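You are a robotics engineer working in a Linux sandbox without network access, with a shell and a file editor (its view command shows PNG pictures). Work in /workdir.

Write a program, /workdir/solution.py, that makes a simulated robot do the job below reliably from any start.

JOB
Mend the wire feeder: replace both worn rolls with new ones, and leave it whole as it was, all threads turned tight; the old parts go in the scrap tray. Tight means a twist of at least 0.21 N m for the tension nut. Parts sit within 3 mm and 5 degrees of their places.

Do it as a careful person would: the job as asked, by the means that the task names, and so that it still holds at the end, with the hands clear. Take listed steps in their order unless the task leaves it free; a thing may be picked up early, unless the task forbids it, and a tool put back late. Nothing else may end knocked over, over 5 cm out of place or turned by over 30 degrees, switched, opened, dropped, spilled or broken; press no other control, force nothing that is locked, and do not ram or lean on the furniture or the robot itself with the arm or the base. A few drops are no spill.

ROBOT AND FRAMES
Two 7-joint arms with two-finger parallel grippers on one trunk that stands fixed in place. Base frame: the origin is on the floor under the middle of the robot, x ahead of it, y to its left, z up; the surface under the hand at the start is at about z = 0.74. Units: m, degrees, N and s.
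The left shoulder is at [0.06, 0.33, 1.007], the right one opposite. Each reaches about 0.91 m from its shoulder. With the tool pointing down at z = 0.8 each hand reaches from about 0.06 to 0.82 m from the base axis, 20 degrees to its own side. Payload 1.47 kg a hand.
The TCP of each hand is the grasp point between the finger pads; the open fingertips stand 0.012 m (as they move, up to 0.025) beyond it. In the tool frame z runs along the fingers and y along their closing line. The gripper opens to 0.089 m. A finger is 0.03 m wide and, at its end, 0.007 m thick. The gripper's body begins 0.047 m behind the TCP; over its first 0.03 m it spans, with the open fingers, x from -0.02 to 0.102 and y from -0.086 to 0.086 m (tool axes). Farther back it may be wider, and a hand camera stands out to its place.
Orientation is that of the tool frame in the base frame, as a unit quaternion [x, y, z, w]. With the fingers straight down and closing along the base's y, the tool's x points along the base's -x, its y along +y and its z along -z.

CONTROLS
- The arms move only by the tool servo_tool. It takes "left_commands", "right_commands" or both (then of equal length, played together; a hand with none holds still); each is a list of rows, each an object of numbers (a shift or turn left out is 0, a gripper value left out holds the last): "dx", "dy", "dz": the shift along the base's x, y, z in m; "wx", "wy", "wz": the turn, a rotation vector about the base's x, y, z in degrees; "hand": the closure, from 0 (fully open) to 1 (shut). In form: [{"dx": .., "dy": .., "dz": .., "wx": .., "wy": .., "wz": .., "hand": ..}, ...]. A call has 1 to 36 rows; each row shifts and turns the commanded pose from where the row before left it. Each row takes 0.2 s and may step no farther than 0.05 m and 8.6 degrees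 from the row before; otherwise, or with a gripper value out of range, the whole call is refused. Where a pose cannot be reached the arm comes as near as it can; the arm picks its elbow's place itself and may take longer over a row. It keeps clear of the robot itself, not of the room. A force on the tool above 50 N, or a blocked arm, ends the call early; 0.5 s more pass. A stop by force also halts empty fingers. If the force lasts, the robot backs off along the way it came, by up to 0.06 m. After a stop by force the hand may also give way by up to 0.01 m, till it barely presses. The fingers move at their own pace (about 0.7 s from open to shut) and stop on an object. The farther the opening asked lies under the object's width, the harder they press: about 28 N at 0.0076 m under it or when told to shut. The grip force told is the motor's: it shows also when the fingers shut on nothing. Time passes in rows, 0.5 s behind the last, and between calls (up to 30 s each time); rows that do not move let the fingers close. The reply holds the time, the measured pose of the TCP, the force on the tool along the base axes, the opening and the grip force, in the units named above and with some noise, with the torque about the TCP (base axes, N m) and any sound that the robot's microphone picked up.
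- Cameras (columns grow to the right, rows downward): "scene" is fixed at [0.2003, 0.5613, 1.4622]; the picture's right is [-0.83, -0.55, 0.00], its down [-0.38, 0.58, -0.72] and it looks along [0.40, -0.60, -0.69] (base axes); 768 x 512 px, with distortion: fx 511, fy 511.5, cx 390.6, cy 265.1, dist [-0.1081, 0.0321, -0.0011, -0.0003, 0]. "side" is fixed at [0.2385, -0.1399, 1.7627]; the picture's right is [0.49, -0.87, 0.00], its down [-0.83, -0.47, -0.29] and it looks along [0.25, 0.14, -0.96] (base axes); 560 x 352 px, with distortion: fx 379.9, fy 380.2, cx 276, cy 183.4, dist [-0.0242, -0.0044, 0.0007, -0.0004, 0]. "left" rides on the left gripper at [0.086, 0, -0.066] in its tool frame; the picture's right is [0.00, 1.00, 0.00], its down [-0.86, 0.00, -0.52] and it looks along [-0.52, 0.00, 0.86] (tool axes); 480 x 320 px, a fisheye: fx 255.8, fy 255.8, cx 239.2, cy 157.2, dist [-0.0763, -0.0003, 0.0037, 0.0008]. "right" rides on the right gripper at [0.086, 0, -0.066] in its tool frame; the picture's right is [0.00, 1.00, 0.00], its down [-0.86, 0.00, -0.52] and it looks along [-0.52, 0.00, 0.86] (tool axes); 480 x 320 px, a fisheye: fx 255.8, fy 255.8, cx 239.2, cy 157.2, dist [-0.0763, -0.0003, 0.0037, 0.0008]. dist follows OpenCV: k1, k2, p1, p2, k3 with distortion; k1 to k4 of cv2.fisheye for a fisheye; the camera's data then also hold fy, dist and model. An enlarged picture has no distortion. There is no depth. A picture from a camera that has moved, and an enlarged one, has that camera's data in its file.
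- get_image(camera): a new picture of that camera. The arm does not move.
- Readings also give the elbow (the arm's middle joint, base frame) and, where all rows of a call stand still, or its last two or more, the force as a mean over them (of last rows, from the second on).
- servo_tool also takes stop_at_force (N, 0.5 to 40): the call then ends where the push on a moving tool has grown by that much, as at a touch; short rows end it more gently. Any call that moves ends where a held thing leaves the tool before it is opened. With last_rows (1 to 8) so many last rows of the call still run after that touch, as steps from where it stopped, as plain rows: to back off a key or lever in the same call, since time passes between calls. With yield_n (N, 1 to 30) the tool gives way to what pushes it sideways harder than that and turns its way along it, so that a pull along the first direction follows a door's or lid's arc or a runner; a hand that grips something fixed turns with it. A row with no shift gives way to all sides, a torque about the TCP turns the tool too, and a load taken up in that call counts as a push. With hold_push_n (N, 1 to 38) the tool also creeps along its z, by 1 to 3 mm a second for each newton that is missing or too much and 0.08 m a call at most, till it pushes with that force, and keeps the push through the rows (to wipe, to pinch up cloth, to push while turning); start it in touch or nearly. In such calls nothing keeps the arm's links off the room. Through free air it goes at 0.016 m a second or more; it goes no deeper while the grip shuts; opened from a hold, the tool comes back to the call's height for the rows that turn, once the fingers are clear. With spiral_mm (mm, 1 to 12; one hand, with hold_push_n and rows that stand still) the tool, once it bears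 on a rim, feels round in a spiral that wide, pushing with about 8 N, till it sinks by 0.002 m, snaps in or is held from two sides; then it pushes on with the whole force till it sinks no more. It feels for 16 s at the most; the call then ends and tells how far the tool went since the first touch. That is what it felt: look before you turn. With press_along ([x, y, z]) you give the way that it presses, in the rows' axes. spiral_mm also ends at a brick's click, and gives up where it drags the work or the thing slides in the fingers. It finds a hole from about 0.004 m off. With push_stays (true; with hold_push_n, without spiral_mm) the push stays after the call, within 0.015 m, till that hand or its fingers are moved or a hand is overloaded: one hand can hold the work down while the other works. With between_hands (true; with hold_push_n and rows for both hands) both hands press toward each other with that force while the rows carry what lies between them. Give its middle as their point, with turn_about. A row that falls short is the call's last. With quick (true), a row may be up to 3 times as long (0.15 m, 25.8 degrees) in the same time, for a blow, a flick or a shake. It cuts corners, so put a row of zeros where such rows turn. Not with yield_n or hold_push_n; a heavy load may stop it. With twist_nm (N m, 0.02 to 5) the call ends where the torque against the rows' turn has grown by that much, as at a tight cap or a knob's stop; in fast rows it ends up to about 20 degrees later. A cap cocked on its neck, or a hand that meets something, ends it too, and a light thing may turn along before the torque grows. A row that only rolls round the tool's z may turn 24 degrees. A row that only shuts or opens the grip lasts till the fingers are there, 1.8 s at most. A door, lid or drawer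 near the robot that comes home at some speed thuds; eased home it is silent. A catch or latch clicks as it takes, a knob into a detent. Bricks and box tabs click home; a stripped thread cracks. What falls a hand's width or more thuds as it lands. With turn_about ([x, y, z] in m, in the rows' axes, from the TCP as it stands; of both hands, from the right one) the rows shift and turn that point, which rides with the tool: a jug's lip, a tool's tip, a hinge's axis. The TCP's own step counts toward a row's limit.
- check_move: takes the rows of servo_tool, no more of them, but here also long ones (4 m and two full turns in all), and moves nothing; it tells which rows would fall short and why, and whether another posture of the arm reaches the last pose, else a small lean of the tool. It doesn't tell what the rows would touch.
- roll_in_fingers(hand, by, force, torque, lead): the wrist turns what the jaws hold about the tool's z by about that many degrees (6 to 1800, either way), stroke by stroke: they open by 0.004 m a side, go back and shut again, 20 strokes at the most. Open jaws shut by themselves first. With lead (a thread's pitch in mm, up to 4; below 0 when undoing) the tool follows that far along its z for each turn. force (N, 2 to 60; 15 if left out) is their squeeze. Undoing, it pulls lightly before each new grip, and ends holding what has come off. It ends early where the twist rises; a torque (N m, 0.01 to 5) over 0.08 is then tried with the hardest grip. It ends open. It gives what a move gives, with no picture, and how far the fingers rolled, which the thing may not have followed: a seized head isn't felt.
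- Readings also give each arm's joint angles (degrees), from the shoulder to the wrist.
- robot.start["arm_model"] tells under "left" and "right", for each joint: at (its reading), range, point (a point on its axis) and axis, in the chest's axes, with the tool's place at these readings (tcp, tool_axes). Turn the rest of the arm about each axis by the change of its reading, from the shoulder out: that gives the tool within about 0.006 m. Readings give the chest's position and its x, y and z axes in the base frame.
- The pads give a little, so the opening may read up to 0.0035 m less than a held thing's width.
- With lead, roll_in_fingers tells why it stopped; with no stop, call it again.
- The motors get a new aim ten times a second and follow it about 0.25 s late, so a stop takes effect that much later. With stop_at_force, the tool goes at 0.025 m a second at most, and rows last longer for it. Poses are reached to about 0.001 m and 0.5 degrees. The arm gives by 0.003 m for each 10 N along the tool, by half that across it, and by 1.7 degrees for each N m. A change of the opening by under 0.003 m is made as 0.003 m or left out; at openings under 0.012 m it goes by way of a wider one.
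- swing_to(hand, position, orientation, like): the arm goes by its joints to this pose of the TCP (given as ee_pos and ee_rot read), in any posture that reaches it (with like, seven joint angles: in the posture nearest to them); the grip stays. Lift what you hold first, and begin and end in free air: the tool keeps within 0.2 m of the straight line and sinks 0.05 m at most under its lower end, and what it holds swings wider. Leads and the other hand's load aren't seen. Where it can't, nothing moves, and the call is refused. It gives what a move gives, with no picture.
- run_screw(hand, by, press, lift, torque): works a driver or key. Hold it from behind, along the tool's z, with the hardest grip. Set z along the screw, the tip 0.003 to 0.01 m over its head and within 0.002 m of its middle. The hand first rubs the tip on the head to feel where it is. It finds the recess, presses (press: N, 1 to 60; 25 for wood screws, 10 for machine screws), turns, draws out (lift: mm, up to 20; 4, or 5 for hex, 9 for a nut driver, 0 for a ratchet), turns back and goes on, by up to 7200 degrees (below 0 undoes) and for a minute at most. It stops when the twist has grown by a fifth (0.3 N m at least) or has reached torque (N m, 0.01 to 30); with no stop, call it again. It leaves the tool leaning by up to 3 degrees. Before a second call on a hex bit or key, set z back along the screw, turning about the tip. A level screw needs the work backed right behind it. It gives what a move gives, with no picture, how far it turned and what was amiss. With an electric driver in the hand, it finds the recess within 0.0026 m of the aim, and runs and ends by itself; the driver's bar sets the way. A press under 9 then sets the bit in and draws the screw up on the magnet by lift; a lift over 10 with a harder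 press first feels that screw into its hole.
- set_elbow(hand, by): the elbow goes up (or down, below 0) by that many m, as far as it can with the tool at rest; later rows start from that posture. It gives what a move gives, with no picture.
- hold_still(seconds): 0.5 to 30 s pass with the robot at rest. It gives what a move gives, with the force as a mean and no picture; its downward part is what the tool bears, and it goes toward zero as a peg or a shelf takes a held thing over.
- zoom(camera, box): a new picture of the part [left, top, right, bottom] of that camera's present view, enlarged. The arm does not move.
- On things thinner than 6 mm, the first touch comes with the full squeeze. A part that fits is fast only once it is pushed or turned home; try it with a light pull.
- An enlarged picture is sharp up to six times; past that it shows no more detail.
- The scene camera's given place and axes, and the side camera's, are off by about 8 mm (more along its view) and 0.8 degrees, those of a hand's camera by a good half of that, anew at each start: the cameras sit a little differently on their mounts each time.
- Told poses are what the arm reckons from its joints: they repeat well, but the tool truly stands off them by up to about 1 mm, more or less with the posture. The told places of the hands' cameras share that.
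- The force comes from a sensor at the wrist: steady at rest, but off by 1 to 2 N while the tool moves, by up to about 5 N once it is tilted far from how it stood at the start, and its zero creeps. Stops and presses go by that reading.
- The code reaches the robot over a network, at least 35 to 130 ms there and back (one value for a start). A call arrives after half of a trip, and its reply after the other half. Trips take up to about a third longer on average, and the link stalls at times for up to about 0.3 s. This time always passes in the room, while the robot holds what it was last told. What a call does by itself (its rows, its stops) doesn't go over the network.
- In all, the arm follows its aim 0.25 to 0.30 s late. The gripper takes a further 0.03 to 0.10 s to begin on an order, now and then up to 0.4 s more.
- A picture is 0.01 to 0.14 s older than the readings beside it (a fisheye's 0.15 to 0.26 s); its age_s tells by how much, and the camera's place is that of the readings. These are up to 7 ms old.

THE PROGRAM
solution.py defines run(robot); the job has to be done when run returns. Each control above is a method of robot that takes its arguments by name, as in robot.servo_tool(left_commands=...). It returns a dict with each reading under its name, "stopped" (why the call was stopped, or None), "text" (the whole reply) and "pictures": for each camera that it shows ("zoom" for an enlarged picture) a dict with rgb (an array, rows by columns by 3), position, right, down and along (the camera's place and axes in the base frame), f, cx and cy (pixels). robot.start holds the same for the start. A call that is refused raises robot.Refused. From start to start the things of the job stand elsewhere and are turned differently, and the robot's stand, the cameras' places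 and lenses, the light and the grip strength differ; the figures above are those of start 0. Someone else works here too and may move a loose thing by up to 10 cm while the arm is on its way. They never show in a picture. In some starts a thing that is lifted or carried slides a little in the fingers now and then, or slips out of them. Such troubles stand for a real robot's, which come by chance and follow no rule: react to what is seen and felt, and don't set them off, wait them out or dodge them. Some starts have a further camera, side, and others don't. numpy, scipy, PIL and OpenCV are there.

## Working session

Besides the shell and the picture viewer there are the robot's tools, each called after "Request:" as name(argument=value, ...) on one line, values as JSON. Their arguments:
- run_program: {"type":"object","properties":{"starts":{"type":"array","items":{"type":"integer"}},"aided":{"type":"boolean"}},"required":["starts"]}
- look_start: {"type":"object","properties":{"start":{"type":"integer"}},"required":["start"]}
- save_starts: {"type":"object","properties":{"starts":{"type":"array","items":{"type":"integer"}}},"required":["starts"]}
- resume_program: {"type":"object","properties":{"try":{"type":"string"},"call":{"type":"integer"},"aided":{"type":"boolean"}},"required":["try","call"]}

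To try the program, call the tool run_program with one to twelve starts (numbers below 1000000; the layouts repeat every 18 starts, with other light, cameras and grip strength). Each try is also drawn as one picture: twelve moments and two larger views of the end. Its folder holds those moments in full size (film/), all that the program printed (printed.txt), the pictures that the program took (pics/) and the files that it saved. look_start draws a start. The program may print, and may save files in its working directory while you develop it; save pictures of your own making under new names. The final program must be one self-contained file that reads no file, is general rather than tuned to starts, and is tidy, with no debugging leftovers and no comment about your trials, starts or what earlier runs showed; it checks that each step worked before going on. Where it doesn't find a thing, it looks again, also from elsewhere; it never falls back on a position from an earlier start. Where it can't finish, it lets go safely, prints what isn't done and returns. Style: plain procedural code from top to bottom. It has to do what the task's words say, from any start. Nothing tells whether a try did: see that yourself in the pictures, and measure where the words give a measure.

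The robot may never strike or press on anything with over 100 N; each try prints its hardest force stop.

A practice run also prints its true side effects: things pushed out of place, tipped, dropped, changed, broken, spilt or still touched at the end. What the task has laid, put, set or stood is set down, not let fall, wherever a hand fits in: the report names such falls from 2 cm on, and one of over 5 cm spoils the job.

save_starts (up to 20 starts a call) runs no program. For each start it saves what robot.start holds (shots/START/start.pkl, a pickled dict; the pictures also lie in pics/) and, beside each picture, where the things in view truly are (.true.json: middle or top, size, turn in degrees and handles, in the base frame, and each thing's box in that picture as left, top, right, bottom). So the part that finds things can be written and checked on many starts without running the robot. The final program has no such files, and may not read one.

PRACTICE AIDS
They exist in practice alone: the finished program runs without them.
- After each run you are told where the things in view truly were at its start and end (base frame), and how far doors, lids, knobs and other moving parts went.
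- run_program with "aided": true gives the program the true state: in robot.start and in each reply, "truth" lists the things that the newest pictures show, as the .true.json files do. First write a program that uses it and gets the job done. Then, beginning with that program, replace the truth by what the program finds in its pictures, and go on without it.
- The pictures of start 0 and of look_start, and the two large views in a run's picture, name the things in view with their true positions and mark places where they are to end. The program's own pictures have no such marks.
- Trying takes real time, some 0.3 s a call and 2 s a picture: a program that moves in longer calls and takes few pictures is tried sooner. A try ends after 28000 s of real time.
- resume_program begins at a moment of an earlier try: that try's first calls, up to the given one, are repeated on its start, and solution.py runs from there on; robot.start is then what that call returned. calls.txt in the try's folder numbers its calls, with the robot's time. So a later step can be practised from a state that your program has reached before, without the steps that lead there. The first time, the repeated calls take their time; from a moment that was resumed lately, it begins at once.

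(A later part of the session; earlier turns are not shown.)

```bash
cd /workdir && wc -l src/*.py && cat src/1_head.py src/2_motion.py src/3_room.py
```

```text
  146 src/1_head.py
  171 src/2_motion.py
  147 src/3_room.py
  165 src/4_vision.py
  192 src/5_find.py
  187 src/6_handle.py
  196 src/7_job.py
 1204 total
"""Mend the wire feeder.

The nuts, the pressure bridge and the caps come off and are laid on the table. The worn rolls go
into the scrap tray and the new ones onto the hex shafts. Then caps, bridge and nuts go back, and
the nuts are turned tight. Everything is found with the hands' cameras.

Units are m, degrees and N. A thing's pose is [x, y, z, yaw, tilt about x, tilt about y] of the
middle of its top; for the bridge, of its plate's top. A hand's attitude is a yaw about the
vertical and a lean about its closing line.
"""
import math
from types import SimpleNamespace

import cv2
import numpy as np
from scipy.optimize import least_squares
from scipy.spatial.transform import Rotation

SIDE = {"left": 1, "right": -1}
TABLE = 0.74
UP = np.array([0.0, 0.0, 1.0])
S = SimpleNamespace()  # the robot, its last readings and all that is known of the bench


class Mishap(Exception):
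    """A step went wrong in a way that allows another try."""


class GiveUp(Exception):
    """The job cannot be finished."""


# ---------------------------------------------------------------- the parts

# An edge is (points, outward normals, side). Side 1 shows only where it faces the camera,
# -1 only where it faces away, 0 always.
def circle(radius, depth=0.0, side=0, centre=(0, 0), count=48):
    angles = np.arange(count) * 2 * np.pi / count
    outward = np.stack([np.cos(angles), np.sin(angles), 0 * angles], -1)
    return outward * radius + [*centre, -depth], outward, np.full(count, side)


def polygon(corners, count):
    edges = []
    for start, end in zip(corners, np.roll(corners, -1, 0)):
        start, end = np.r_[start, 0], np.r_[end, 0]
        outward = np.cross(end - start, UP) / np.linalg.norm(end - start)
        points = start + np.linspace(0.14, 0.86, count)[:, None] * (end - start)
        edges.append((points, np.tile(outward, (count, 1)), np.zeros(count)))
    return outline(*edges)


def rectangle(x, y):
    return polygon(np.array([(-x, -y), (x, -y), (x, y), (-x, y)]), 20)


def outline(*edges):
    return tuple(np.concatenate(column) for column in zip(*edges))


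HEX_BORE = polygon(circle(0.0103, count=6)[0][:, :2], 6)
POST, SHAFT = np.array([-0.024, 0.092]), np.array([-0.016, 0.04])  # left ones, from the plate's middle

# width: between the jaws; half: half the footprint; grip: the TCP over the top when gripped;
# seat: the top's height on the feeder; lead: the way from there till it is free;
# period: the turn after which it is the same again (0 if round); rim: the depth of its widest edge;
# match: the share of its outline that a picture has to show.
KINDS = {
    "nut": SimpleNamespace(
        width=0.028, half=(0.014, 0.014), tall=0.018, grip=0.0105, seat=0.853, lead=0.018, period=0,
        rim=0.0, match=0.42,
        edges=outline(circle(0.0136), circle(0.0136, 0.0111, 1), circle(0.00435, count=24))),
    "cap": SimpleNamespace(
        width=0.018, half=(0.013, 0.013), tall=0.017, grip=0.0125, seat=0.825, lead=0.009, period=0,
        rim=0.0145, match=0.45,
        edges=outline(circle(0.007, 0, 1, count=32), circle(0.009, 0.002, -1),
                      circle(0.013, 0.0145, 1), circle(0.013, 0.017, 1))),
    "worn roll": SimpleNamespace(
        width=0.04, half=(0.02, 0.02), tall=0.014, grip=0.0135, seat=0.808, lead=0.014, period=60,
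        rim=0.0, match=0.55,
        edges=outline(circle(0.02), circle(0.02, 0.014, 1), HEX_BORE)),
    "new roll": SimpleNamespace(
        width=0.04, half=(0.02, 0.02), tall=0.014, grip=0.0135, seat=0.808, lead=0.014, period=60,
        rim=0.0, match=0.7,
        edges=outline(circle(0.02), circle(0.017), circle(0.014), HEX_BORE)),
    "bridge": SimpleNamespace(
        width=0.044, half=(0.036, 0.104), tall=0.049, grip=0.0305, seat=0.835, lead=0.067, period=360,
        rim=0.0, match=0.5,
        edges=outline(rectangle(0.036, 0.104),
                      *[circle(radius, centre=hole * [1, side], count=16)
                        for radius, hole in ((0.00675, SHAFT), (0.0044, POST)) for side in (1, -1)])),
    "tray": SimpleNamespace(
        half=(0.055, 0.075), tall=0.035, period=180, rim=0.0, match=0.55,
        edges=rectangle(0.055, 0.075)),
}
BRIDGE, TRAY = "pressure bridge", "scrap tray"
TRAY_FLOOR, DECK = TABLE + 0.004, TABLE + 0.05
PITCH = 0.00125  # of the nuts' thread
THREAD = 0.0075  # a nut rises so far from tight till it is free
TIGHT = 0.32  # N m; over the 0.21 asked by more than the sensor's noise
ENOUGH = 0.26  # N m, as a mean of many readings, where the pads slip before that

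# Blocks that stand for the feeder's fixed parts: x, y, half length in x, in y, height of the top.
FEEDER_BLOCKS = [
    (-0.002, 0, 0.064, 0.126, 0.757), (-0.003, 0, 0.053, 0.11, 0.794),  # base, deck and gears
    (0.004, 0.093, 0.003, 0.03, 0.805), (0.004, -0.093, 0.003, 0.03, 0.805),  # outer wire guides
    (0.004, 0, 0.003, 0.016, 0.805),  # middle wire guide
    (-0.024, 0.092, 0.004, 0.004, 0.853), (-0.024, -0.092, 0.004, 0.004, 0.853),  # posts
    (-0.016, 0.04, 0.004, 0.004, 0.817), (-0.016, -0.04, 0.004, 0.004, 0.817),  # shafts
    (0.082, 0.04, 0.033, 0.022, 0.79),  # motor
    (-0.43, 0, 0.1, 0.8, 0.0),  # the floor beyond the table's front edge
]


def kind_of(name):
    return KINDS[name.split(" ", 1)[1]]


def is_large(name):
    return name in (BRIDGE, TRAY)


def wrap(angle, period=360):
    return (angle + period / 2) % period - period / 2


def distance(a, b):
    """How far two points are apart, seen from above."""
    return math.hypot(a[0] - b[0], a[1] - b[1])


def turned(xy, yaw):
    cos, sin = np.cos(np.radians(yaw)), np.sin(np.radians(yaw))
    x, y = np.moveaxis(np.asarray(xy, float), -1, 0)
    return np.stack([cos * x - sin * y, sin * x + cos * y], -1)


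def beside(pose, offset):
    """The base-frame x and y of a point given in a thing's own frame."""
    return pose[:2] + turned(offset, pose[3])


def level_pose(xy, z, yaw=0.0):
    return np.array([xy[0], xy[1], z, yaw, 0.0, 0.0])


# ---------------------------------------------------------------- the arms

def tcp(hand):
    return np.array(S.now[hand + "_ee_pos"], float) - S.bias[hand]


def tool_turn(hand):
    return Rotation.from_quat(S.now[hand + "_ee_rot"])


def gap(hand):
    return S.now[hand + "_finger_gap"]


def force(hand):
    return np.array(S.now[hand + "_wrist_force"], float)


def attitude(yaw, lean=0.0):
    return Rotation.from_euler("ZY", [yaw, 180 - lean], degrees=True)


def measured_yaw(hand):
    closing = tool_turn(hand).apply([0, 1, 0])
    return math.degrees(math.atan2(-closing[0], closing[1]))


def middle_yaw(hand, point):
    """The hand's yaw at this point with the last joint in the middle of its range."""
    x, y = point[:2] - S.shoulder[hand][:2]
    return math.degrees(math.atan2(y, x)) + 180 * SIDE[hand]


def stretch(hand, point, yaw, lean=0.0):
    """The distance from the shoulder to the wrist, as a share of the most that the arm allows."""
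    along = attitude(yaw, lean).apply(UP)
    arm = point - 0.247 * along - S.shoulder[hand]
    outward = arm * [1, 1, 0] - (arm[:2] @ along[:2]) * along
    return np.linalg.norm(arm - 0.076 * outward / np.linalg.norm(outward)) / 0.64


def within_reach(hand, point, yaw, lean=0.0):
    point = np.array(point, float)
    inward = (S.shoulder[hand] - point) * [1, 1, 0]
    for _ in range(200):
        if stretch(hand, point, yaw, lean) <= 1:
            break
        point += 0.004 * inward
    return point


def nearer_hand(point):
    return min(SIDE, key=lambda hand: distance(S.shoulder[hand], point))


def call(control, **arguments):
    """Use one of the robot's controls, and notice if what is held has left the fingers."""
    reply = getattr(S.robot, control)(**arguments)
    S.now = {**S.now, **reply}
    S.snapped = S.snapped or "snap" in reply["text"]
    S.steady = control in ("hold_still", "get_image", "zoom")
    if reply.get("stopped"):
        aim = S.aim[S.hand]
        aim.point = tcp(S.hand)
        aim.yaw += wrap(measured_yaw(S.hand) - aim.yaw)
        aim.lean = math.degrees(math.asin(tool_turn(S.hand).apply([-1, 0, 0])[2]))
    if S.held:
        name = S.held.name
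        if "left the tool" in (reply.get("stopped") or "") or gap(S.hand) < 0.6 * kind_of(name).width:
            S.things[name], S.held = held_pose(), None
            raise Mishap(f"the {name} slipped out of the fingers")
    return reply


def send(rows, **options):
    for first in range(0, len(rows), 36):
        reply = call("servo_tool", **{S.hand + "_commands": rows[first:first + 36]}, **options)
        if reply["stopped"]:
            break
    return reply


def move(point, yaw=None, lean=None, step=0.04, stop_at=None):
    """Take the working hand straight to a pose. Tells whether it got there without a touch."""
    aim = S.aim[S.hand]
    yaw = aim.yaw if yaw is None else yaw
    lean = aim.lean if lean is None else lean
    way = np.asarray(point, float) - aim.point
    count = max(1, math.ceil(np.linalg.norm(way) / step),
                math.ceil(math.hypot(yaw - aim.yaw, lean - aim.lean) / 8))
    turns = [attitude(*angles) for angles in np.linspace([aim.yaw, aim.lean], [yaw, lean], count + 1)]
    steps = [np.r_[way / count, (b * a.inv()).as_rotvec(degrees=True)] for a, b in zip(turns, turns[1:])]
    rows = [dict(zip(("dx", "dy", "dz", "wx", "wy", "wz"), values.tolist())) for values in steps]
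    aim.point, aim.yaw, aim.lean = aim.point + way, yaw, lean
    stopped = send(rows, **({"stop_at_force": stop_at} if stop_at else {}))["stopped"]
    if stopped and not stop_at:
        raise Mishap(f"the arm was stopped ({stopped})")
    return not stopped


def rise(by, **options):
    return move(S.aim[S.hand].point + by * UP, **options)


def go_exactly(point, yaw=None, lean=None):
    """Move, then work off what the joints' friction leaves of the way."""
    move(point, yaw, lean, step=0.01)
    for _ in range(5):
        if distance(point, tcp(S.hand)) < 0.0003:
            break
        move(S.aim[S.hand].point + 0.6 * (point - tcp(S.hand)) * [1, 1, 0])


def jaws(opening):
    S.aim[S.hand].opening = opening
    send([{"hand": 1 - opening / 0.089}])


def square_up():
    """Bring the elbow back over the line from shoulder to hand; the tool stays where it is."""
    aim, side, joints = S.aim[S.hand], SIDE[S.hand], S.now[S.hand + "_joint angles"]
    middle = middle_yaw(S.hand, aim.point)
    like = [180 - middle * side, joints[1], 0, joints[3], 0, joints[5], (aim.yaw - middle) * side]
    try:
        call("swing_to", hand=S.hand, position=(aim.point + S.bias[S.hand]).tolist(),
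             orientation=attitude(aim.yaw, aim.lean).as_quat().tolist(), like=[float(q) for q in like])
    except S.robot.Refused:
        pass


def way_to(point, yaw, lean, legs):
    """Points, yaws and leans along the way from the hand's pose to this one, kept within its reach."""
    aim = S.aim[S.hand]
    poses = np.linspace([*aim.point, aim.yaw, aim.lean], [*point, yaw, lean], legs + 1)
    return [(within_reach(S.hand, pose[:3], *pose[3:]), *pose[3:]) for pose in poses]


def travel(point, yaw, lean=0.0, opening=None):
    """Go up, across and down to a pose, clear of all that is known to stand on the bench."""
    aim = S.aim[S.hand]
    point = within_reach(S.hand, point, yaw, lean)
    middle = middle_yaw(S.hand, point)
    yaw = middle + float(np.clip(wrap(yaw - middle), -163, 163))
    over = height_to_pass(point, yaw, lean, max(gap(S.hand), opening or 0))
    if aim.point[2] < over:
        move(within_reach(S.hand, [*aim.point[:2], over], aim.yaw, aim.lean))
    if opening not in (None, aim.opening):
        jaws(opening)
    legs = 1 + int(abs(yaw - aim.yaw) // 70)  # the elbow wanders off in a long turn of the wrist
    for leg in way_to([*point[:2], max(over, point[2])], yaw, lean, legs)[1:]:
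        move(*leg)
        square_up()
    if over > point[2] and not move(point, step=0.02, stop_at=8):
        raise Mishap("something is in the hand's way")
    if np.linalg.norm(tcp(S.hand) - point) > 0.01:
        raise Mishap("the arm fell short")


def park():
    if S.hand:
        travel([0.3, 0.5 * SIDE[S.hand], 1.03], 110 * SIDE[S.hand])
        S.hand = None


def use(hand):
    """Make this the working hand; the other one waits at its side."""
    if S.hand != hand:
        park()
        S.hand = hand


# ---------------------------------------------------------------- room to move

def blocks_of(name):
    """A loose thing as blocks: x, y, yaw, half length in x, in y, rounding, height of the top."""
    pose, (x, y) = S.things[name], kind_of(name).half
    if name == BRIDGE:
        return [(*pose[:2], pose[3], x, y, 0, pose[2]), (*pose[:2], pose[3], 0.009, 0.022, 0, pose[2] + 0.022)]
    if name == TRAY:
        walls = [((x, 0), (0, y)), ((-x, 0), (0, y)), ((0, y), (x, 0)), ((0, -y), (x, 0))]
        return [(*beside(pose, 0.97 * np.array(middle)), pose[3], *half, 0.003, pose[2]) for middle, half in walls]
    return [(*pose[:2], 0, 0, 0, x, pose[2])]


def all_blocks(but=None):
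    loose = [block for name in S.things if name != but for block in blocks_of(name)]
    return np.array(S.fixed_blocks + loose).reshape(-1, 7)


def gaps_to(blocks, points):
    """For each point and each block, the distance between them seen from above."""
    local = turned(np.asarray(points)[..., None, :2] - blocks[:, :2], -blocks[:, 2])
    return np.linalg.norm(np.maximum(np.abs(local) - blocks[:, 3:5], 0), axis=-1) - blocks[:, 5]


def hand_points(opening):
    """Points on the underside of the fingers, the body, the camera and the wrist, in tool axes."""
    profile = [(0, 0.025), (0.007, 0.025), (0.012, 0.007), (0.02, -0.015), (0.03, -0.03)]
    fingers = [(x, side * (opening / 2 + out), z) for out, z in profile for x in (-0.015, 0, 0.015) for side in (1, -1)]
    body = [(x, y, -0.041) for x in (-0.02, 0.02) for y in np.linspace(-0.08, 0.08, 11)]
    camera = [(x, y, -0.041) for x in np.linspace(0.036, 0.102, 5) for y in (-0.026, -0.009, 0.009, 0.026)]
    wrist = [circle(radius, depth, count=8)[0] for radius, depth in ((0.06, 0.08), (0.08, 0.16), (0.09, 0.25))]
    return np.vstack([fingers, body, camera, *wrist])


def footprint(name):
    x, y = kind_of(name).half
    return np.array([(a, b) for a in np.linspace(-x, x, 3) for b in np.linspace(-y, y, 1 + math.ceil(y / 0.014))])


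def height_to_pass(point, yaw, lean, opening):
    """The height of the TCP at which the hand and its load clear everything on the way to a pose."""
    hand, swept = hand_points(opening), []
    for (x, y, _), yaw_there, lean_there in way_to(point, yaw, lean, 30):
        turn = attitude(yaw_there, lean_there)
        swept.append(turn.apply(hand) + [x, y, 0])
        if S.held:
            base = turned(footprint(S.held.name), yaw_there - S.held.turn)
            underside = np.c_[base, np.full(len(base), -kind_of(S.held.name).tall)]
            swept.append(underside + turn.apply(S.held.offset) + [x, y, 0])
    swept, blocks = np.vstack(swept), all_blocks()
    ground = np.where(gaps_to(blocks, swept) < 0.025, blocks[:, 6], TABLE).max(1, initial=TABLE)
    return (ground - swept[:, 2]).max() + 0.025


def grip_point(name, pose, yaw, lean):
    """Where the TCP has to be for the pads to lie on a part."""
    height = kind_of(name).grip - 0.018 + 0.012 * abs(math.sin(math.radians(lean)))
    return pose[:3] + height * UP - 0.018 * attitude(yaw, lean).apply(UP)


def grip_cost(hand, name, pose, yaw, lean):
    """How awkward it is to grip or release a part so; infinite where it can't be done."""
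    kind, point = kind_of(name), grip_point(name, pose, yaw, lean)
    on_feeder = pose[2] > kind.seat - 0.005
    reach = stretch(hand, point + (0.045 + on_feeder * kind.lead) * UP, yaw, lean)
    roll = abs(wrap(yaw - middle_yaw(hand, point)))
    if reach > 1 or roll > 162 or distance(point, S.shoulder[hand]) < 0.22 or point[1] * SIDE[hand] < -0.26:
        return math.inf
    points, blocks = attitude(yaw, lean).apply(hand_points(kind.width + 0.012)) + point, all_blocks(name)
    room = np.where(points[:, 2:] < blocks[:, 6] + 0.002, gaps_to(blocks, points), 1).min()
    if room < 0.002 or points[:, 2].min() < TABLE:
        return math.inf
    met = any(distance(point, where) < 0.01 and abs(wrap(yaw - failed, 180)) < 25 for where, failed in S.bumps)
    from_behind = name == BRIDGE and abs(wrap(yaw - pose[3])) > 90  # the fingers would hide its holes
    return (3 * max(0, 1 - room / 0.02) ** 2 + (max(0, reach - 0.92) / 0.08) ** 2 + 0.5 * reach
            + (max(0, roll - 140) / 30) ** 2 + (lean / 15) ** 2 + 3 * from_behind + 5 * met)


def grip_turns(name):
    """The yaws of the hand against the part that give a good grip."""
    return range(0, 360, 180 if name == BRIDGE else 15)


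def choose_grip(name, goals):
    """The best hand, lean and turn to take a part with, so that it can be set at one of the goals."""
    period, pose = kind_of(name).period or 15, S.things[name]
    best, choice = math.inf, None
    for lean in (0, 10, -10, 20, -20, 30, -30):
        for hand in SIDE:
            taking = {turn: grip_cost(hand, name, pose, pose[3] + turn, lean) for turn in grip_turns(name)}
            if min(taking.values()) >= best:
                continue
            setting = {turn: min((grip_cost(hand, name, goal, goal[3] + turn, lean) for goal in goals), default=0)
                       for turn in grip_turns(name)}
            for turn, cost in taking.items():
                cost += min(setting[other] for other in setting if (other - turn) % period == 0)
                cost += 0.2 * (hand != S.hand)
                if cost < best:
                    best, choice = cost, (hand, lean, turn)
    return choice


def choose_release(goals):
    """The best of these goals for the held part, and the hand's yaw there; earlier goals count as better."""
    name, lean, choices = S.held.name, S.held.lean, []
    period = kind_of(name).period or 15
    turns = S.held.turn + np.arange(0, 360, period)
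    for rank, goal in enumerate(goals):
        cost, yaw = min((grip_cost(S.hand, name, goal, yaw, lean), yaw) for yaw in goal[3] + turns)
        if cost < math.inf:
            choices.append((cost + 0.03 * len(choices), rank, yaw))
        if len(choices) == 40:
            break
    if not choices:
        raise Mishap(f"the {name} can't be brought to its place in this grip")
    _, rank, yaw = min(choices)
    return goals[rank], yaw


def free_spots(name, near):
    """Places on the table for a part, within the working hand's reach, the best first."""
    offsets = [(x, y) for x in np.arange(-0.26, 0.061, 0.02) for y in np.arange(-0.52, 0.521, 0.02)]
    spots = np.array([xy for xy in beside(S.feeder, offsets)
                      if 0.3 < distance(xy, S.shoulder[S.hand]) < 0.64 and xy[1] * SIDE[S.hand] > -0.16])
    rated = []
    for yaw in (0, 25 * SIDE[S.hand]) if name == BRIDGE else (0,):
        covered = spots[:, None] + turned(footprint(name), S.feeder[3] + yaw)
        room = gaps_to(all_blocks(name), covered).min((1, 2))
        cost = np.linalg.norm(spots - near[:2], axis=1) + 20 * np.maximum(0, 0.045 - room)
        for other, pose in S.things.items():
            if other == TRAY:
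                cost += 10 * (np.linalg.norm(spots - pose[:2], axis=1) < 0.09)
            elif BRIDGE in (name, other) and pose[2] < DECK + 0.005:  # a part could get lost under the bridge
                cost += 5 * np.maximum(0, 0.12 - gaps_to(np.array(blocks_of(other)), covered).min((1, 2)))
        rated += [(cost[i], *spots[i], S.feeder[3] + yaw) for i in np.flatnonzero(room > 0.01)]
    return [level_pose((x, y), TABLE + kind_of(name).tall, yaw) for _, x, y, yaw in sorted(rated)]


def tray_spots(name):
    """Places on the tray's floor where nothing lies yet, toward its ends so that both rolls find room."""
    tray = S.things[TRAY]
    spots = [beside(tray, (x, y)) for x in (0, -0.018, 0.018) for y in (0.03, -0.03, 0.046, -0.046)]
    others = [pose for other, pose in S.things.items() if other not in (name, TRAY)]
    return [level_pose(xy, TRAY_FLOOR + kind_of(name).tall, tray[3]) for xy in spots
            if all(distance(xy, pose) > 0.045 for pose in others)]
```

```bash
cd /workdir && cat src/4_vision.py src/5_find.py
```

```text
# ---------------------------------------------------------------- pictures

def camera_at(pic, error):
    """A picture with its camera's pose corrected by a shift and a turn in tool axes."""
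    tilt = Rotation.from_rotvec(pic["tool"].apply(error[3:]), degrees=True)
    return dict(pic, position=pic["tcp"] + pic["tool"].apply(error[:3] + [0.0865, 0, -0.066]),
                axes=tilt.apply(pic["told axes"]))


def as_taken(pic, axes):
    pic = dict(pic, tcp=tcp(S.hand), tool=tool_turn(S.hand))
    pic["told axes"] = np.array(axes, float)
    return camera_at(pic, S.camera_error[S.hand])


def project(pic, points):
    x, y, z = np.moveaxis((points - pic["position"]) @ pic["axes"].T, -1, 0)
    if pic.get("model") == "fisheye":
        radius = np.hypot(x, y) + 1e-9
        angle = np.minimum(np.arctan2(radius, z), 1.6)
        scale = angle * np.polyval([*pic["dist"][::-1], 1], angle ** 2) / radius
    else:
        scale = 1 / np.maximum(z, 1e-3)
    return np.stack([pic["cx"] + pic["f"] * scale * x, pic["cy"] + pic.get("fy", pic["f"]) * scale * y], -1)


def picture(centre=None, half=0.034):
    """The working hand's view; if a point is given, enlarged round it (None if that is out of view)."""
    if not S.steady:
        call("hold_still", seconds=0.5)
    if centre is None:
        pic = call("get_image", camera=S.hand)["pictures"][S.hand]
    else:
        mount = [[0, 1, 0], [-0.856, 0, -0.517], [-0.517, 0, 0.856]]
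        wide = as_taken(S.lens[S.hand], tool_turn(S.hand).apply(mount))
        pixel, size = project(wide, centre[:3]), np.array(wide["rgb"].shape[1::-1])
        if np.any(np.abs(pixel - size / 2) > size / 2 - 8):
            return None
        pixels = max(40, wide["f"] * half / np.linalg.norm(centre[:3] - wide["position"]))
        box = np.r_[np.maximum(pixel - pixels, 0), np.minimum(pixel + pixels, size)].astype(int)
        pic = call("zoom", camera=S.hand, box=box.tolist())["pictures"]["zoom"]
    return as_taken(pic, [pic["right"], pic["down"], pic["along"]])


def gradients(rgb, blur):
    """Gradients of brightness and two colour differences along columns and rows, against the local light."""
    rgb = rgb.astype(np.float32)
    light = cv2.GaussianBlur(rgb.mean(2), (0, 0), 8 * blur)[..., None] + 12
    mixed = cv2.GaussianBlur(rgb, (0, 0), blur) @ np.float32([[0.33, 1, 0], [0.33, -1, 1], [0.33, 0, -1]])
    return [cv2.Sobel(mixed, cv2.CV_32F, *order) * blur / 3.2 / light for order in ((1, 0), (0, 1))]


def edge_strength(grads, pixels, normals):
    """How strongly the picture changes across and along edges with these normals."""
    gx, gy = (cv2.remap(grad, np.float32(pixels), None, cv2.INTER_LINEAR) for grad in grads)
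    nx, ny = normals[:, :1, None], normals[:, 1:, None]
    return np.linalg.norm(gx * nx + gy * ny, axis=-1), np.linalg.norm(gx * ny - gy * nx, axis=-1)


def rotation_of(pose):
    return Rotation.from_rotvec([*pose[4:], 0], degrees=True) * Rotation.from_rotvec(pose[3] * UP, degrees=True)


def visible_edges(pic, edges, pose):
    """The points of an outline that the camera can see, with their pixels and normals in the picture."""
    points, outward, side = edges
    turn = rotation_of(pose)
    places, outward = turn.apply(points) + pose[:3], turn.apply(outward)
    sight = pic["position"] - places
    facing = np.sum(outward * sight, 1) / np.linalg.norm(sight, axis=1)
    pixels = project(pic, places)
    tangents = project(pic, places + 1e-4 * np.cross(turn.apply(UP), outward)) - pixels
    normals = tangents[:, ::-1] * [1, -1] / (np.linalg.norm(tangents, axis=1, keepdims=True) + 1e-12)
    inside = np.all((pixels > 4) & (pixels < np.array(pic["rgb"].shape[1::-1]) - 5), axis=1)
    keep = inside & ((side == 0) | (side * facing > 0.1))
    return points[keep], pixels[keep], normals[keep]


def rough_fit(pic, edges, guess, spread, blur):
    """Try the outline at all places, distances and turns within the spread; gives the best pose."""
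    def steps(limit, step):
        return np.arange(-round(limit / step), round(limit / step) + 1) * step

    grads, away = gradients(pic["rgb"], 1.6 * blur), np.linalg.norm(guess[:3] - pic["position"])
    ray, metres = (guess[:3] - pic["position"]) / away, away / pic["f"]
    finest = 2 * blur * metres / np.abs(edges[0][:, :2]).max()
    offsets = steps(3 * spread[:3].max() / metres, 2 * blur)
    shifts = np.stack(np.meshgrid(offsets, offsets), -1).reshape(-1, 2)
    best, pose = 0, guess
    for depth in steps(2.5 * spread[2] / max(0.4, abs(ray[2])), away * finest):
        for yaw in steps(2.5 * spread[3], math.degrees(1.5 * finest)):
            trial = guess + [*(ray * depth), yaw, 0, 0]
            _, pixels, normals = visible_edges(pic, edges, trial)
            if len(pixels) < 24:
                continue
            across, along = edge_strength(grads, pixels[:, None] + shifts, normals)
            clear = np.maximum(across - along, 0)
            moves = ray * depth + shifts * metres @ pic["axes"][:2]
            scores = (clear / (clear + 0.15)).mean(0) * np.exp(-0.01 * np.sum((moves / spread[:3]) ** 2, 1))
            if scores.max() > best:
                best, pose = scores.max(), guess + [*moves[scores.argmax()], yaw, 0, 0]
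    return pose


def fit(pic, edges, guess, spread):
    """Lay an outline on the picture's edges. Gives its pose and the share of it that lies on an edge."""
    blur = 1 if pic.get("model") == "fisheye" else 2
    spread = np.array(spread, float)
    pose, grads = rough_fit(pic, edges, guess, spread, blur), gradients(pic["rgb"], blur)
    for width in (3, 2, 1.5, 1.5):
        points, pixels, normals = visible_edges(pic, edges, pose)
        if len(points) < 24:
            return guess, 0.0
        offsets = np.linspace(-1, 1, 41) * width * blur
        across, along = edge_strength(grads, pixels[:, None] + normals[:, None] * offsets[:, None], normals)
        peak = np.arange(len(points)), across.argmax(1)
        found = pixels + normals * offsets[peak[1], None]
        clear = (peak[1] % 40 > 0) & (across[peak] > np.maximum(0.05, 1.3 * along[peak]))

        def misses(trial):
            return np.sum((project(pic, rotation_of(trial).apply(points) + trial[:3]) - found) * normals, 1) / blur

        for _ in range(4):
            miss = misses(pose)
            slopes = np.array([misses(pose + step) - miss for step in 0.01 * np.diag(spread)]) / 0.01
            weighted = slopes * clear * np.minimum(across[peak] / 0.2, 1) ** 2 / (1 + (miss / 0.6) ** 2)
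            pull = weighted @ miss + (pose - guess) / np.maximum(spread, 1e-9) * (spread > 0)
            pose = pose - spread * np.linalg.solve(weighted @ slopes.T + np.eye(6), pull)
    return pose, float(np.mean(clear & (np.abs(misses(pose)) < 0.9)))


def onto_plane(pic, pose, point, normal):
    """One picture tells a distance poorly: slide the pose along the line of sight onto a plane, if that is near."""
    sight = pose[:3] - pic["position"]
    share = (point - pose[:3]) @ normal / (sight @ normal)
    return pose + [*(share * sight), 0, 0, 0] if abs(share) < 0.022 else pose


def plan_view(pic, centre, z, half, cell):
    """The picture as seen from straight above, for things at the height z; also each cell's x and y."""
    ticks = np.arange(-round(half / cell), round(half / cell) + 1) * cell
    places = np.stack(np.meshgrid(centre[0] + ticks, centre[1] + ticks, z), -1)[:, :, 0]
    return cv2.remap(pic["rgb"], np.float32(project(pic, places)), None, cv2.INTER_LINEAR), places[..., :2]


def sightings(pic, name, z, centre, half):
    """Poses at the height z where the wide picture shows something like a thing's rim, the best first."""
    kind, cell = kind_of(name), 0.003 if is_large(name) else 0.0015
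    view, places = plan_view(pic, centre, z - kind.rim, half + max(kind.half), cell)
    gx, gy = gradients(view, 1.0)
    field = np.sum((gx + 1j * gy) ** 2, -1)
    field *= 1 / (np.abs(field) + 0.03)
    points, outward, _ = (column[np.isclose(kind.edges[0][:, 2], -kind.rim)] for column in kind.edges)
    size = math.ceil(math.hypot(*kind.half) / cell) + 1
    best, yaws = np.zeros(field.shape), np.zeros(field.shape)
    for yaw in range(0, 180 if is_large(name) else 1, 3):
        kernel = np.zeros((2 * size + 1, 2 * size + 1), complex)
        columns, rows = (np.rint(turned(points[:, :2], yaw) / cell).astype(int) + size).T
        np.add.at(kernel, (rows, columns), (turned(outward[:, :2], yaw) @ [1, 1j]) ** 2 / len(points))
        score = sum(cv2.filter2D(np.float32(part(field)), -1, np.float32(part(kernel))) for part in (np.real, np.imag))
        best, yaws = np.maximum(best, score), np.where(score > best, yaw, yaws)
    peaks = np.argwhere((best > 0.2) & (best == cv2.dilate(best, np.ones((15, 15)))))
    return [level_pose(places[tuple(peak)], z, yaws[tuple(peak)]) for peak in sorted(peaks, key=lambda p: -best[tuple(p)])]


# ---------------------------------------------------------------- finding things

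def resting_heights(name):
    """The heights that a thing's top has on the table, in the tray and in its place on the feeder."""
    kind = kind_of(name)
    return [TABLE + kind.tall] + ([] if name == TRAY else [TRAY_FLOOR + kind.tall, kind.seat])


def right_colour(pic, name, pose):
    """The share of the tray's inside that shows red, or of the bridge's plate that shows white."""
    ring = rectangle(*(0.85 * np.array(kind_of(name).half)))[0]
    pixels = np.float32(project(pic, rotation_of(pose).apply(ring) + pose[:3]))
    red, green, blue = cv2.remap(pic["rgb"], pixels[None], None, cv2.INTER_LINEAR)[0].T + 4.0
    return np.mean(red > 1.65 * green if name == TRAY else (red < 1.6 * blue) & (green > 80))


def measure(name, guess, spread=0.003, pic=None):
    """Fit a thing's outline near a guess. Gives the picture, the pose and how well it fits (1 is enough)."""
    kind = kind_of(name)
    pic = pic or (picture() if is_large(name) else picture(guess, 0.025 + 3 * spread))
    if pic is None:
        return None, guess, 0.0
    turns = [3, 1, 2] if is_large(name) else [kind.period / 5, 0, 0]
    pose, share = fit(pic, kind.edges, guess, [spread, spread, 0.003, *turns])
    if is_large(name) and right_colour(pic, name, pose) < (0.4 if pic["tcp"][2] < pose[2] + 0.09 else 0.7):
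        share = 0.0
    return pic, pose, share / kind.match


def examine(name, guess, spread=0.003, pic=None):
    """Look for a thing that rests near a guess. Notes its pose and tells whether it is there."""
    pic, pose, quality = measure(name, guess * [1, 1, 1, 1, 0, 0], spread, pic)
    if quality >= 1:
        height = min(resting_heights(name), key=lambda z: abs(z - pose[2]))
        S.things[name] = onto_plane(pic, pose, height * UP, UP)
    return quality >= 1


def pick_out(pic, name, centre, half, heights):
    """Look for a thing anywhere round a centre in a wide picture, checking the likeliest places closely."""
    for z in heights:
        raised = z > TABLE + kind_of(name).tall + 0.02
        guesses = [guess for guess in sightings(pic, name, z, centre, half)
                   if (not raised or S.feeder is None or distance(guess, S.feeder) < 0.14)
                   and all(distance(guess, pose) > 0.012 or abs(pose[2] - z) > 0.008
                           for other, pose in S.things.items() if other != name)]
        if is_large(name) and guesses:
            ways = [guess - [0, 0, 0, yaw, 0, 0] for guess in guesses[:3] for yaw in range(0, kind_of(name).period, 180)]
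            if examine(name, max(ways, key=lambda way: measure(name, way, pic=pic)[2]), pic=pic):
                return True
        elif any(examine(name, guess) for guess in guesses[:2 if raised else 4]):
            return True
    return False


def look_down_on(point, yaw):
    """Give the working hand a wide view of what lies round a point."""
    view = within_reach(S.hand, [*(point[:2] - turned((0.035, 0), yaw)), 1.0], yaw)
    ground = np.where(gaps_to(all_blocks(), view) < 0.12, all_blocks()[:, 6], TABLE).max()
    travel([*view[:2], max(view[2], ground + 0.06)], yaw, opening=None if S.held else 0.089)
    return picture()


def overviews():
    """Wide pictures of the working hand's side of the table."""
    side = SIDE[S.hand]
    travel([0.42, 0.12 * side, 1.08], 15 * side, opening=None if S.held else 0.089)
    yield picture()
    if S.feeder is not None:
        travel([S.feeder[0] + 0.02, 0.5 * S.feeder[1] + 0.17 * side, 1.03], 15 * side)
        yield picture()
    travel([0.3, 0.3 * side, 1.1], 25 * side)
    yield picture()


def search(name):
    """Find a thing again: from four sides round where it was, then all over the table."""
    kind = kind_of(name)
    heights = [TABLE + kind.tall + 0.001]
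    if name != TRAY:
        heights += [kind.seat] + ([] if name == BRIDGE else [kind.seat + 0.008, DECK + kind.tall, 0.835 + kind.tall])
    last = S.things.get(name)
    for centre in [last] if last is not None else [beside(S.feeder, (0.08, y)) for y in (0.12, -0.12)]:
        use(S.hand if S.held else nearer_hand(centre))
        for yaw in (0, 90, 180, 270):
            if pick_out(look_down_on(centre, yaw * SIDE[S.hand]), name, centre, 0.13, heights):
                return True
    for hand in [S.hand] if S.held else SIDE:
        use(hand)
        for pic in overviews():
            if pick_out(pic, name, beside(S.feeder, (-0.08, 0.25 * SIDE[hand])), 0.36, heights):
                return True
    return False


def calibrate(nut):
    """Learn how the working hand's camera sits on its mount, by looking at one nut from several sides."""
    def misses(values):
        terms = [(values[2:3] - nut[2]) / 0.0003, values[3:6] / 0.004, values[6:] / 0.45]
        for pic, seen in views:
            camera = camera_at(pic, values[3:])
            due = camera["axes"] @ (values[:3] - camera["position"])
            terms += [(due[:2] - seen[:2] * due[2] / seen[2]) / 0.00015, (due[2:] - seen[2]) / 0.001]
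        return np.concatenate(terms)

    views, place = [], nut[:3]
    for over, turn, aside in ((0.08, -140, 0), (0.06, -140, 0.05), (0.06, -140, -0.05), (0.032, -140, 0),
                              (0.032, -50, 0), (0.08, -50, 0), (0.08, 40, 0), (0.032, 40, 0)):
        yaw = middle_yaw(S.hand, place) + turn * SIDE[S.hand]
        travel([*(place[:2] + turned((0, aside), yaw)), nut[2] + over], yaw, opening=0.089)
        pic, pose, quality = measure("left nut", level_pose(place, nut[2]), 0.005 if views else 0.008)
        if quality >= 1:
            views.append((pic, pic["axes"] @ (pose[:3] - pic["position"])))
            values = least_squares(misses, np.r_[place, S.camera_error[S.hand]], loss="soft_l1",
                                   x_scale=[0.001] * 6 + [0.1] * 3).x
            place, S.camera_error[S.hand] = values[:3], values[3:]
    if len(views) < 5:
        raise Mishap("the nut doesn't show clearly")
    return place


def note_feeder():
    """Take the feeder's place from its bridge, and the places of its parts from that."""
    S.feeder = level_pose(S.things[BRIDGE], KINDS["bridge"].seat, wrap(S.things[BRIDGE][3]))
    S.fixed_blocks = [(*beside(S.feeder, (x, y)), S.feeder[3], half_x, half_y, 0, top)
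                      for x, y, half_x, half_y, top in FEEDER_BLOCKS]
    S.things[BRIDGE] = S.feeder
    for side, sign in SIDE.items():
        for kind, offset in (("nut", POST), ("cap", SHAFT), ("worn roll", SHAFT)):
            S.things[f"{side} {kind}"] = level_pose(beside(S.feeder, offset * [1, sign]), KINDS[kind].seat, S.feeder[3])


def find_feeder():
    """Find the feeder, and calibrate both cameras on its nut nearest to the middle."""
    for x, y in ((0.55, 0.02), (0.44, 0.02), (0.62, 0.14), (0.62, -0.14), (0.45, -0.22), (0.45, 0.22)):
        use(nearer_hand((x, y)))
        travel([x, y, 1.08], 0, opening=0.089)
        if pick_out(picture(), BRIDGE, (x + 0.05, y), 0.3, [KINDS["bridge"].seat]):
            break
    else:
        raise GiveUp("the feeder can't be found")
    note_feeder()
    nut = min((S.things[side + " nut"] for side in SIDE), key=lambda pose: abs(pose[1]))
    first = calibrate(nut)
    use("left" if S.hand == "right" else "right")
    S.bias[S.hand] += (calibrate(first) - first) * [1, 1, 0]  # so both hands reckon in one frame
    S.aim[S.hand].point -= S.bias[S.hand]
    travel([*beside(S.feeder, (-0.02, 0)), 0.93], S.feeder[3])
    if not examine(BRIDGE, S.feeder, 0.005):
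        raise Mishap("the bridge doesn't show clearly")
    note_feeder()


def note_leaflet(pics):
    """Find the foot of the leaflet that leans back behind the feeder, and keep it as a flight of blocks."""
    paper, cell = 0, 0.005
    for pic in pics:
        view, places = plan_view(pic, beside(S.feeder, (0.16, 0)), TABLE, 0.45, cell)
        behind = turned(places - S.feeder[:2], -S.feeder[3])[..., 0] > 0.09
        red, blue = view[..., 0] + 4.0, view[..., 2] + 4.0
        wood = ~behind & (red > 40)
        paleness = np.log(blue / red / np.median((blue / red)[wood]))
        paper = np.maximum(paper, np.clip(paleness / 0.12 - 0.8, 0, 1) * (red > 0.7 * np.median(red[wood])))
    ticks = np.arange(-52, 53) * cell
    best, foot = 0.35, None
    for yaw in S.feeder[3] + np.arange(-40, 41, 2):
        depth, aside = np.moveaxis(turned(np.stack(np.meshgrid(ticks, ticks), -1), -yaw), -1, 0)
        sheet, around = (np.abs(depth - 0.01) < 0.01) & (np.abs(aside) < 0.21), (np.abs(depth) < 0.02) & (np.abs(aside) < 0.24)
        score = behind * cv2.filter2D(np.float32(paper), -1, np.float32((2.0 * sheet - around) / sheet.sum()))
        if score.max() > best:
            best, foot = score.max(), level_pose(places[np.unravel_index(score.argmax(), score.shape)], TABLE, yaw)
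    if foot is not None:
        S.fixed_blocks += [(*beside(foot, ((0.2 + depth) / 2, 0)), foot[3], (0.2 - depth) / 2, 0.22, 0, TABLE + 2 * depth + 0.02)
                           for depth in np.arange(0, 0.14, 0.015)]


def survey():
    """Find the tray, the new rolls and the leaflet."""
    wanted, forward = [TRAY, "left new roll", "right new roll"], []
    for hand in sorted(SIDE, key=lambda hand: hand != S.hand):
        use(hand)
        for number, pic in zip(range(2), overviews()):
            forward += [pic] * number
            for name in wanted:
                if name not in S.things:
                    pick_out(pic, name, beside(S.feeder, (-0.08, 0.25 * SIDE[hand])), 0.36, resting_heights(name)[:1])
    note_leaflet(forward)
    for name in wanted:
        if name not in S.things and not search(name):
            raise GiveUp(f"the {name} can't be found")
```

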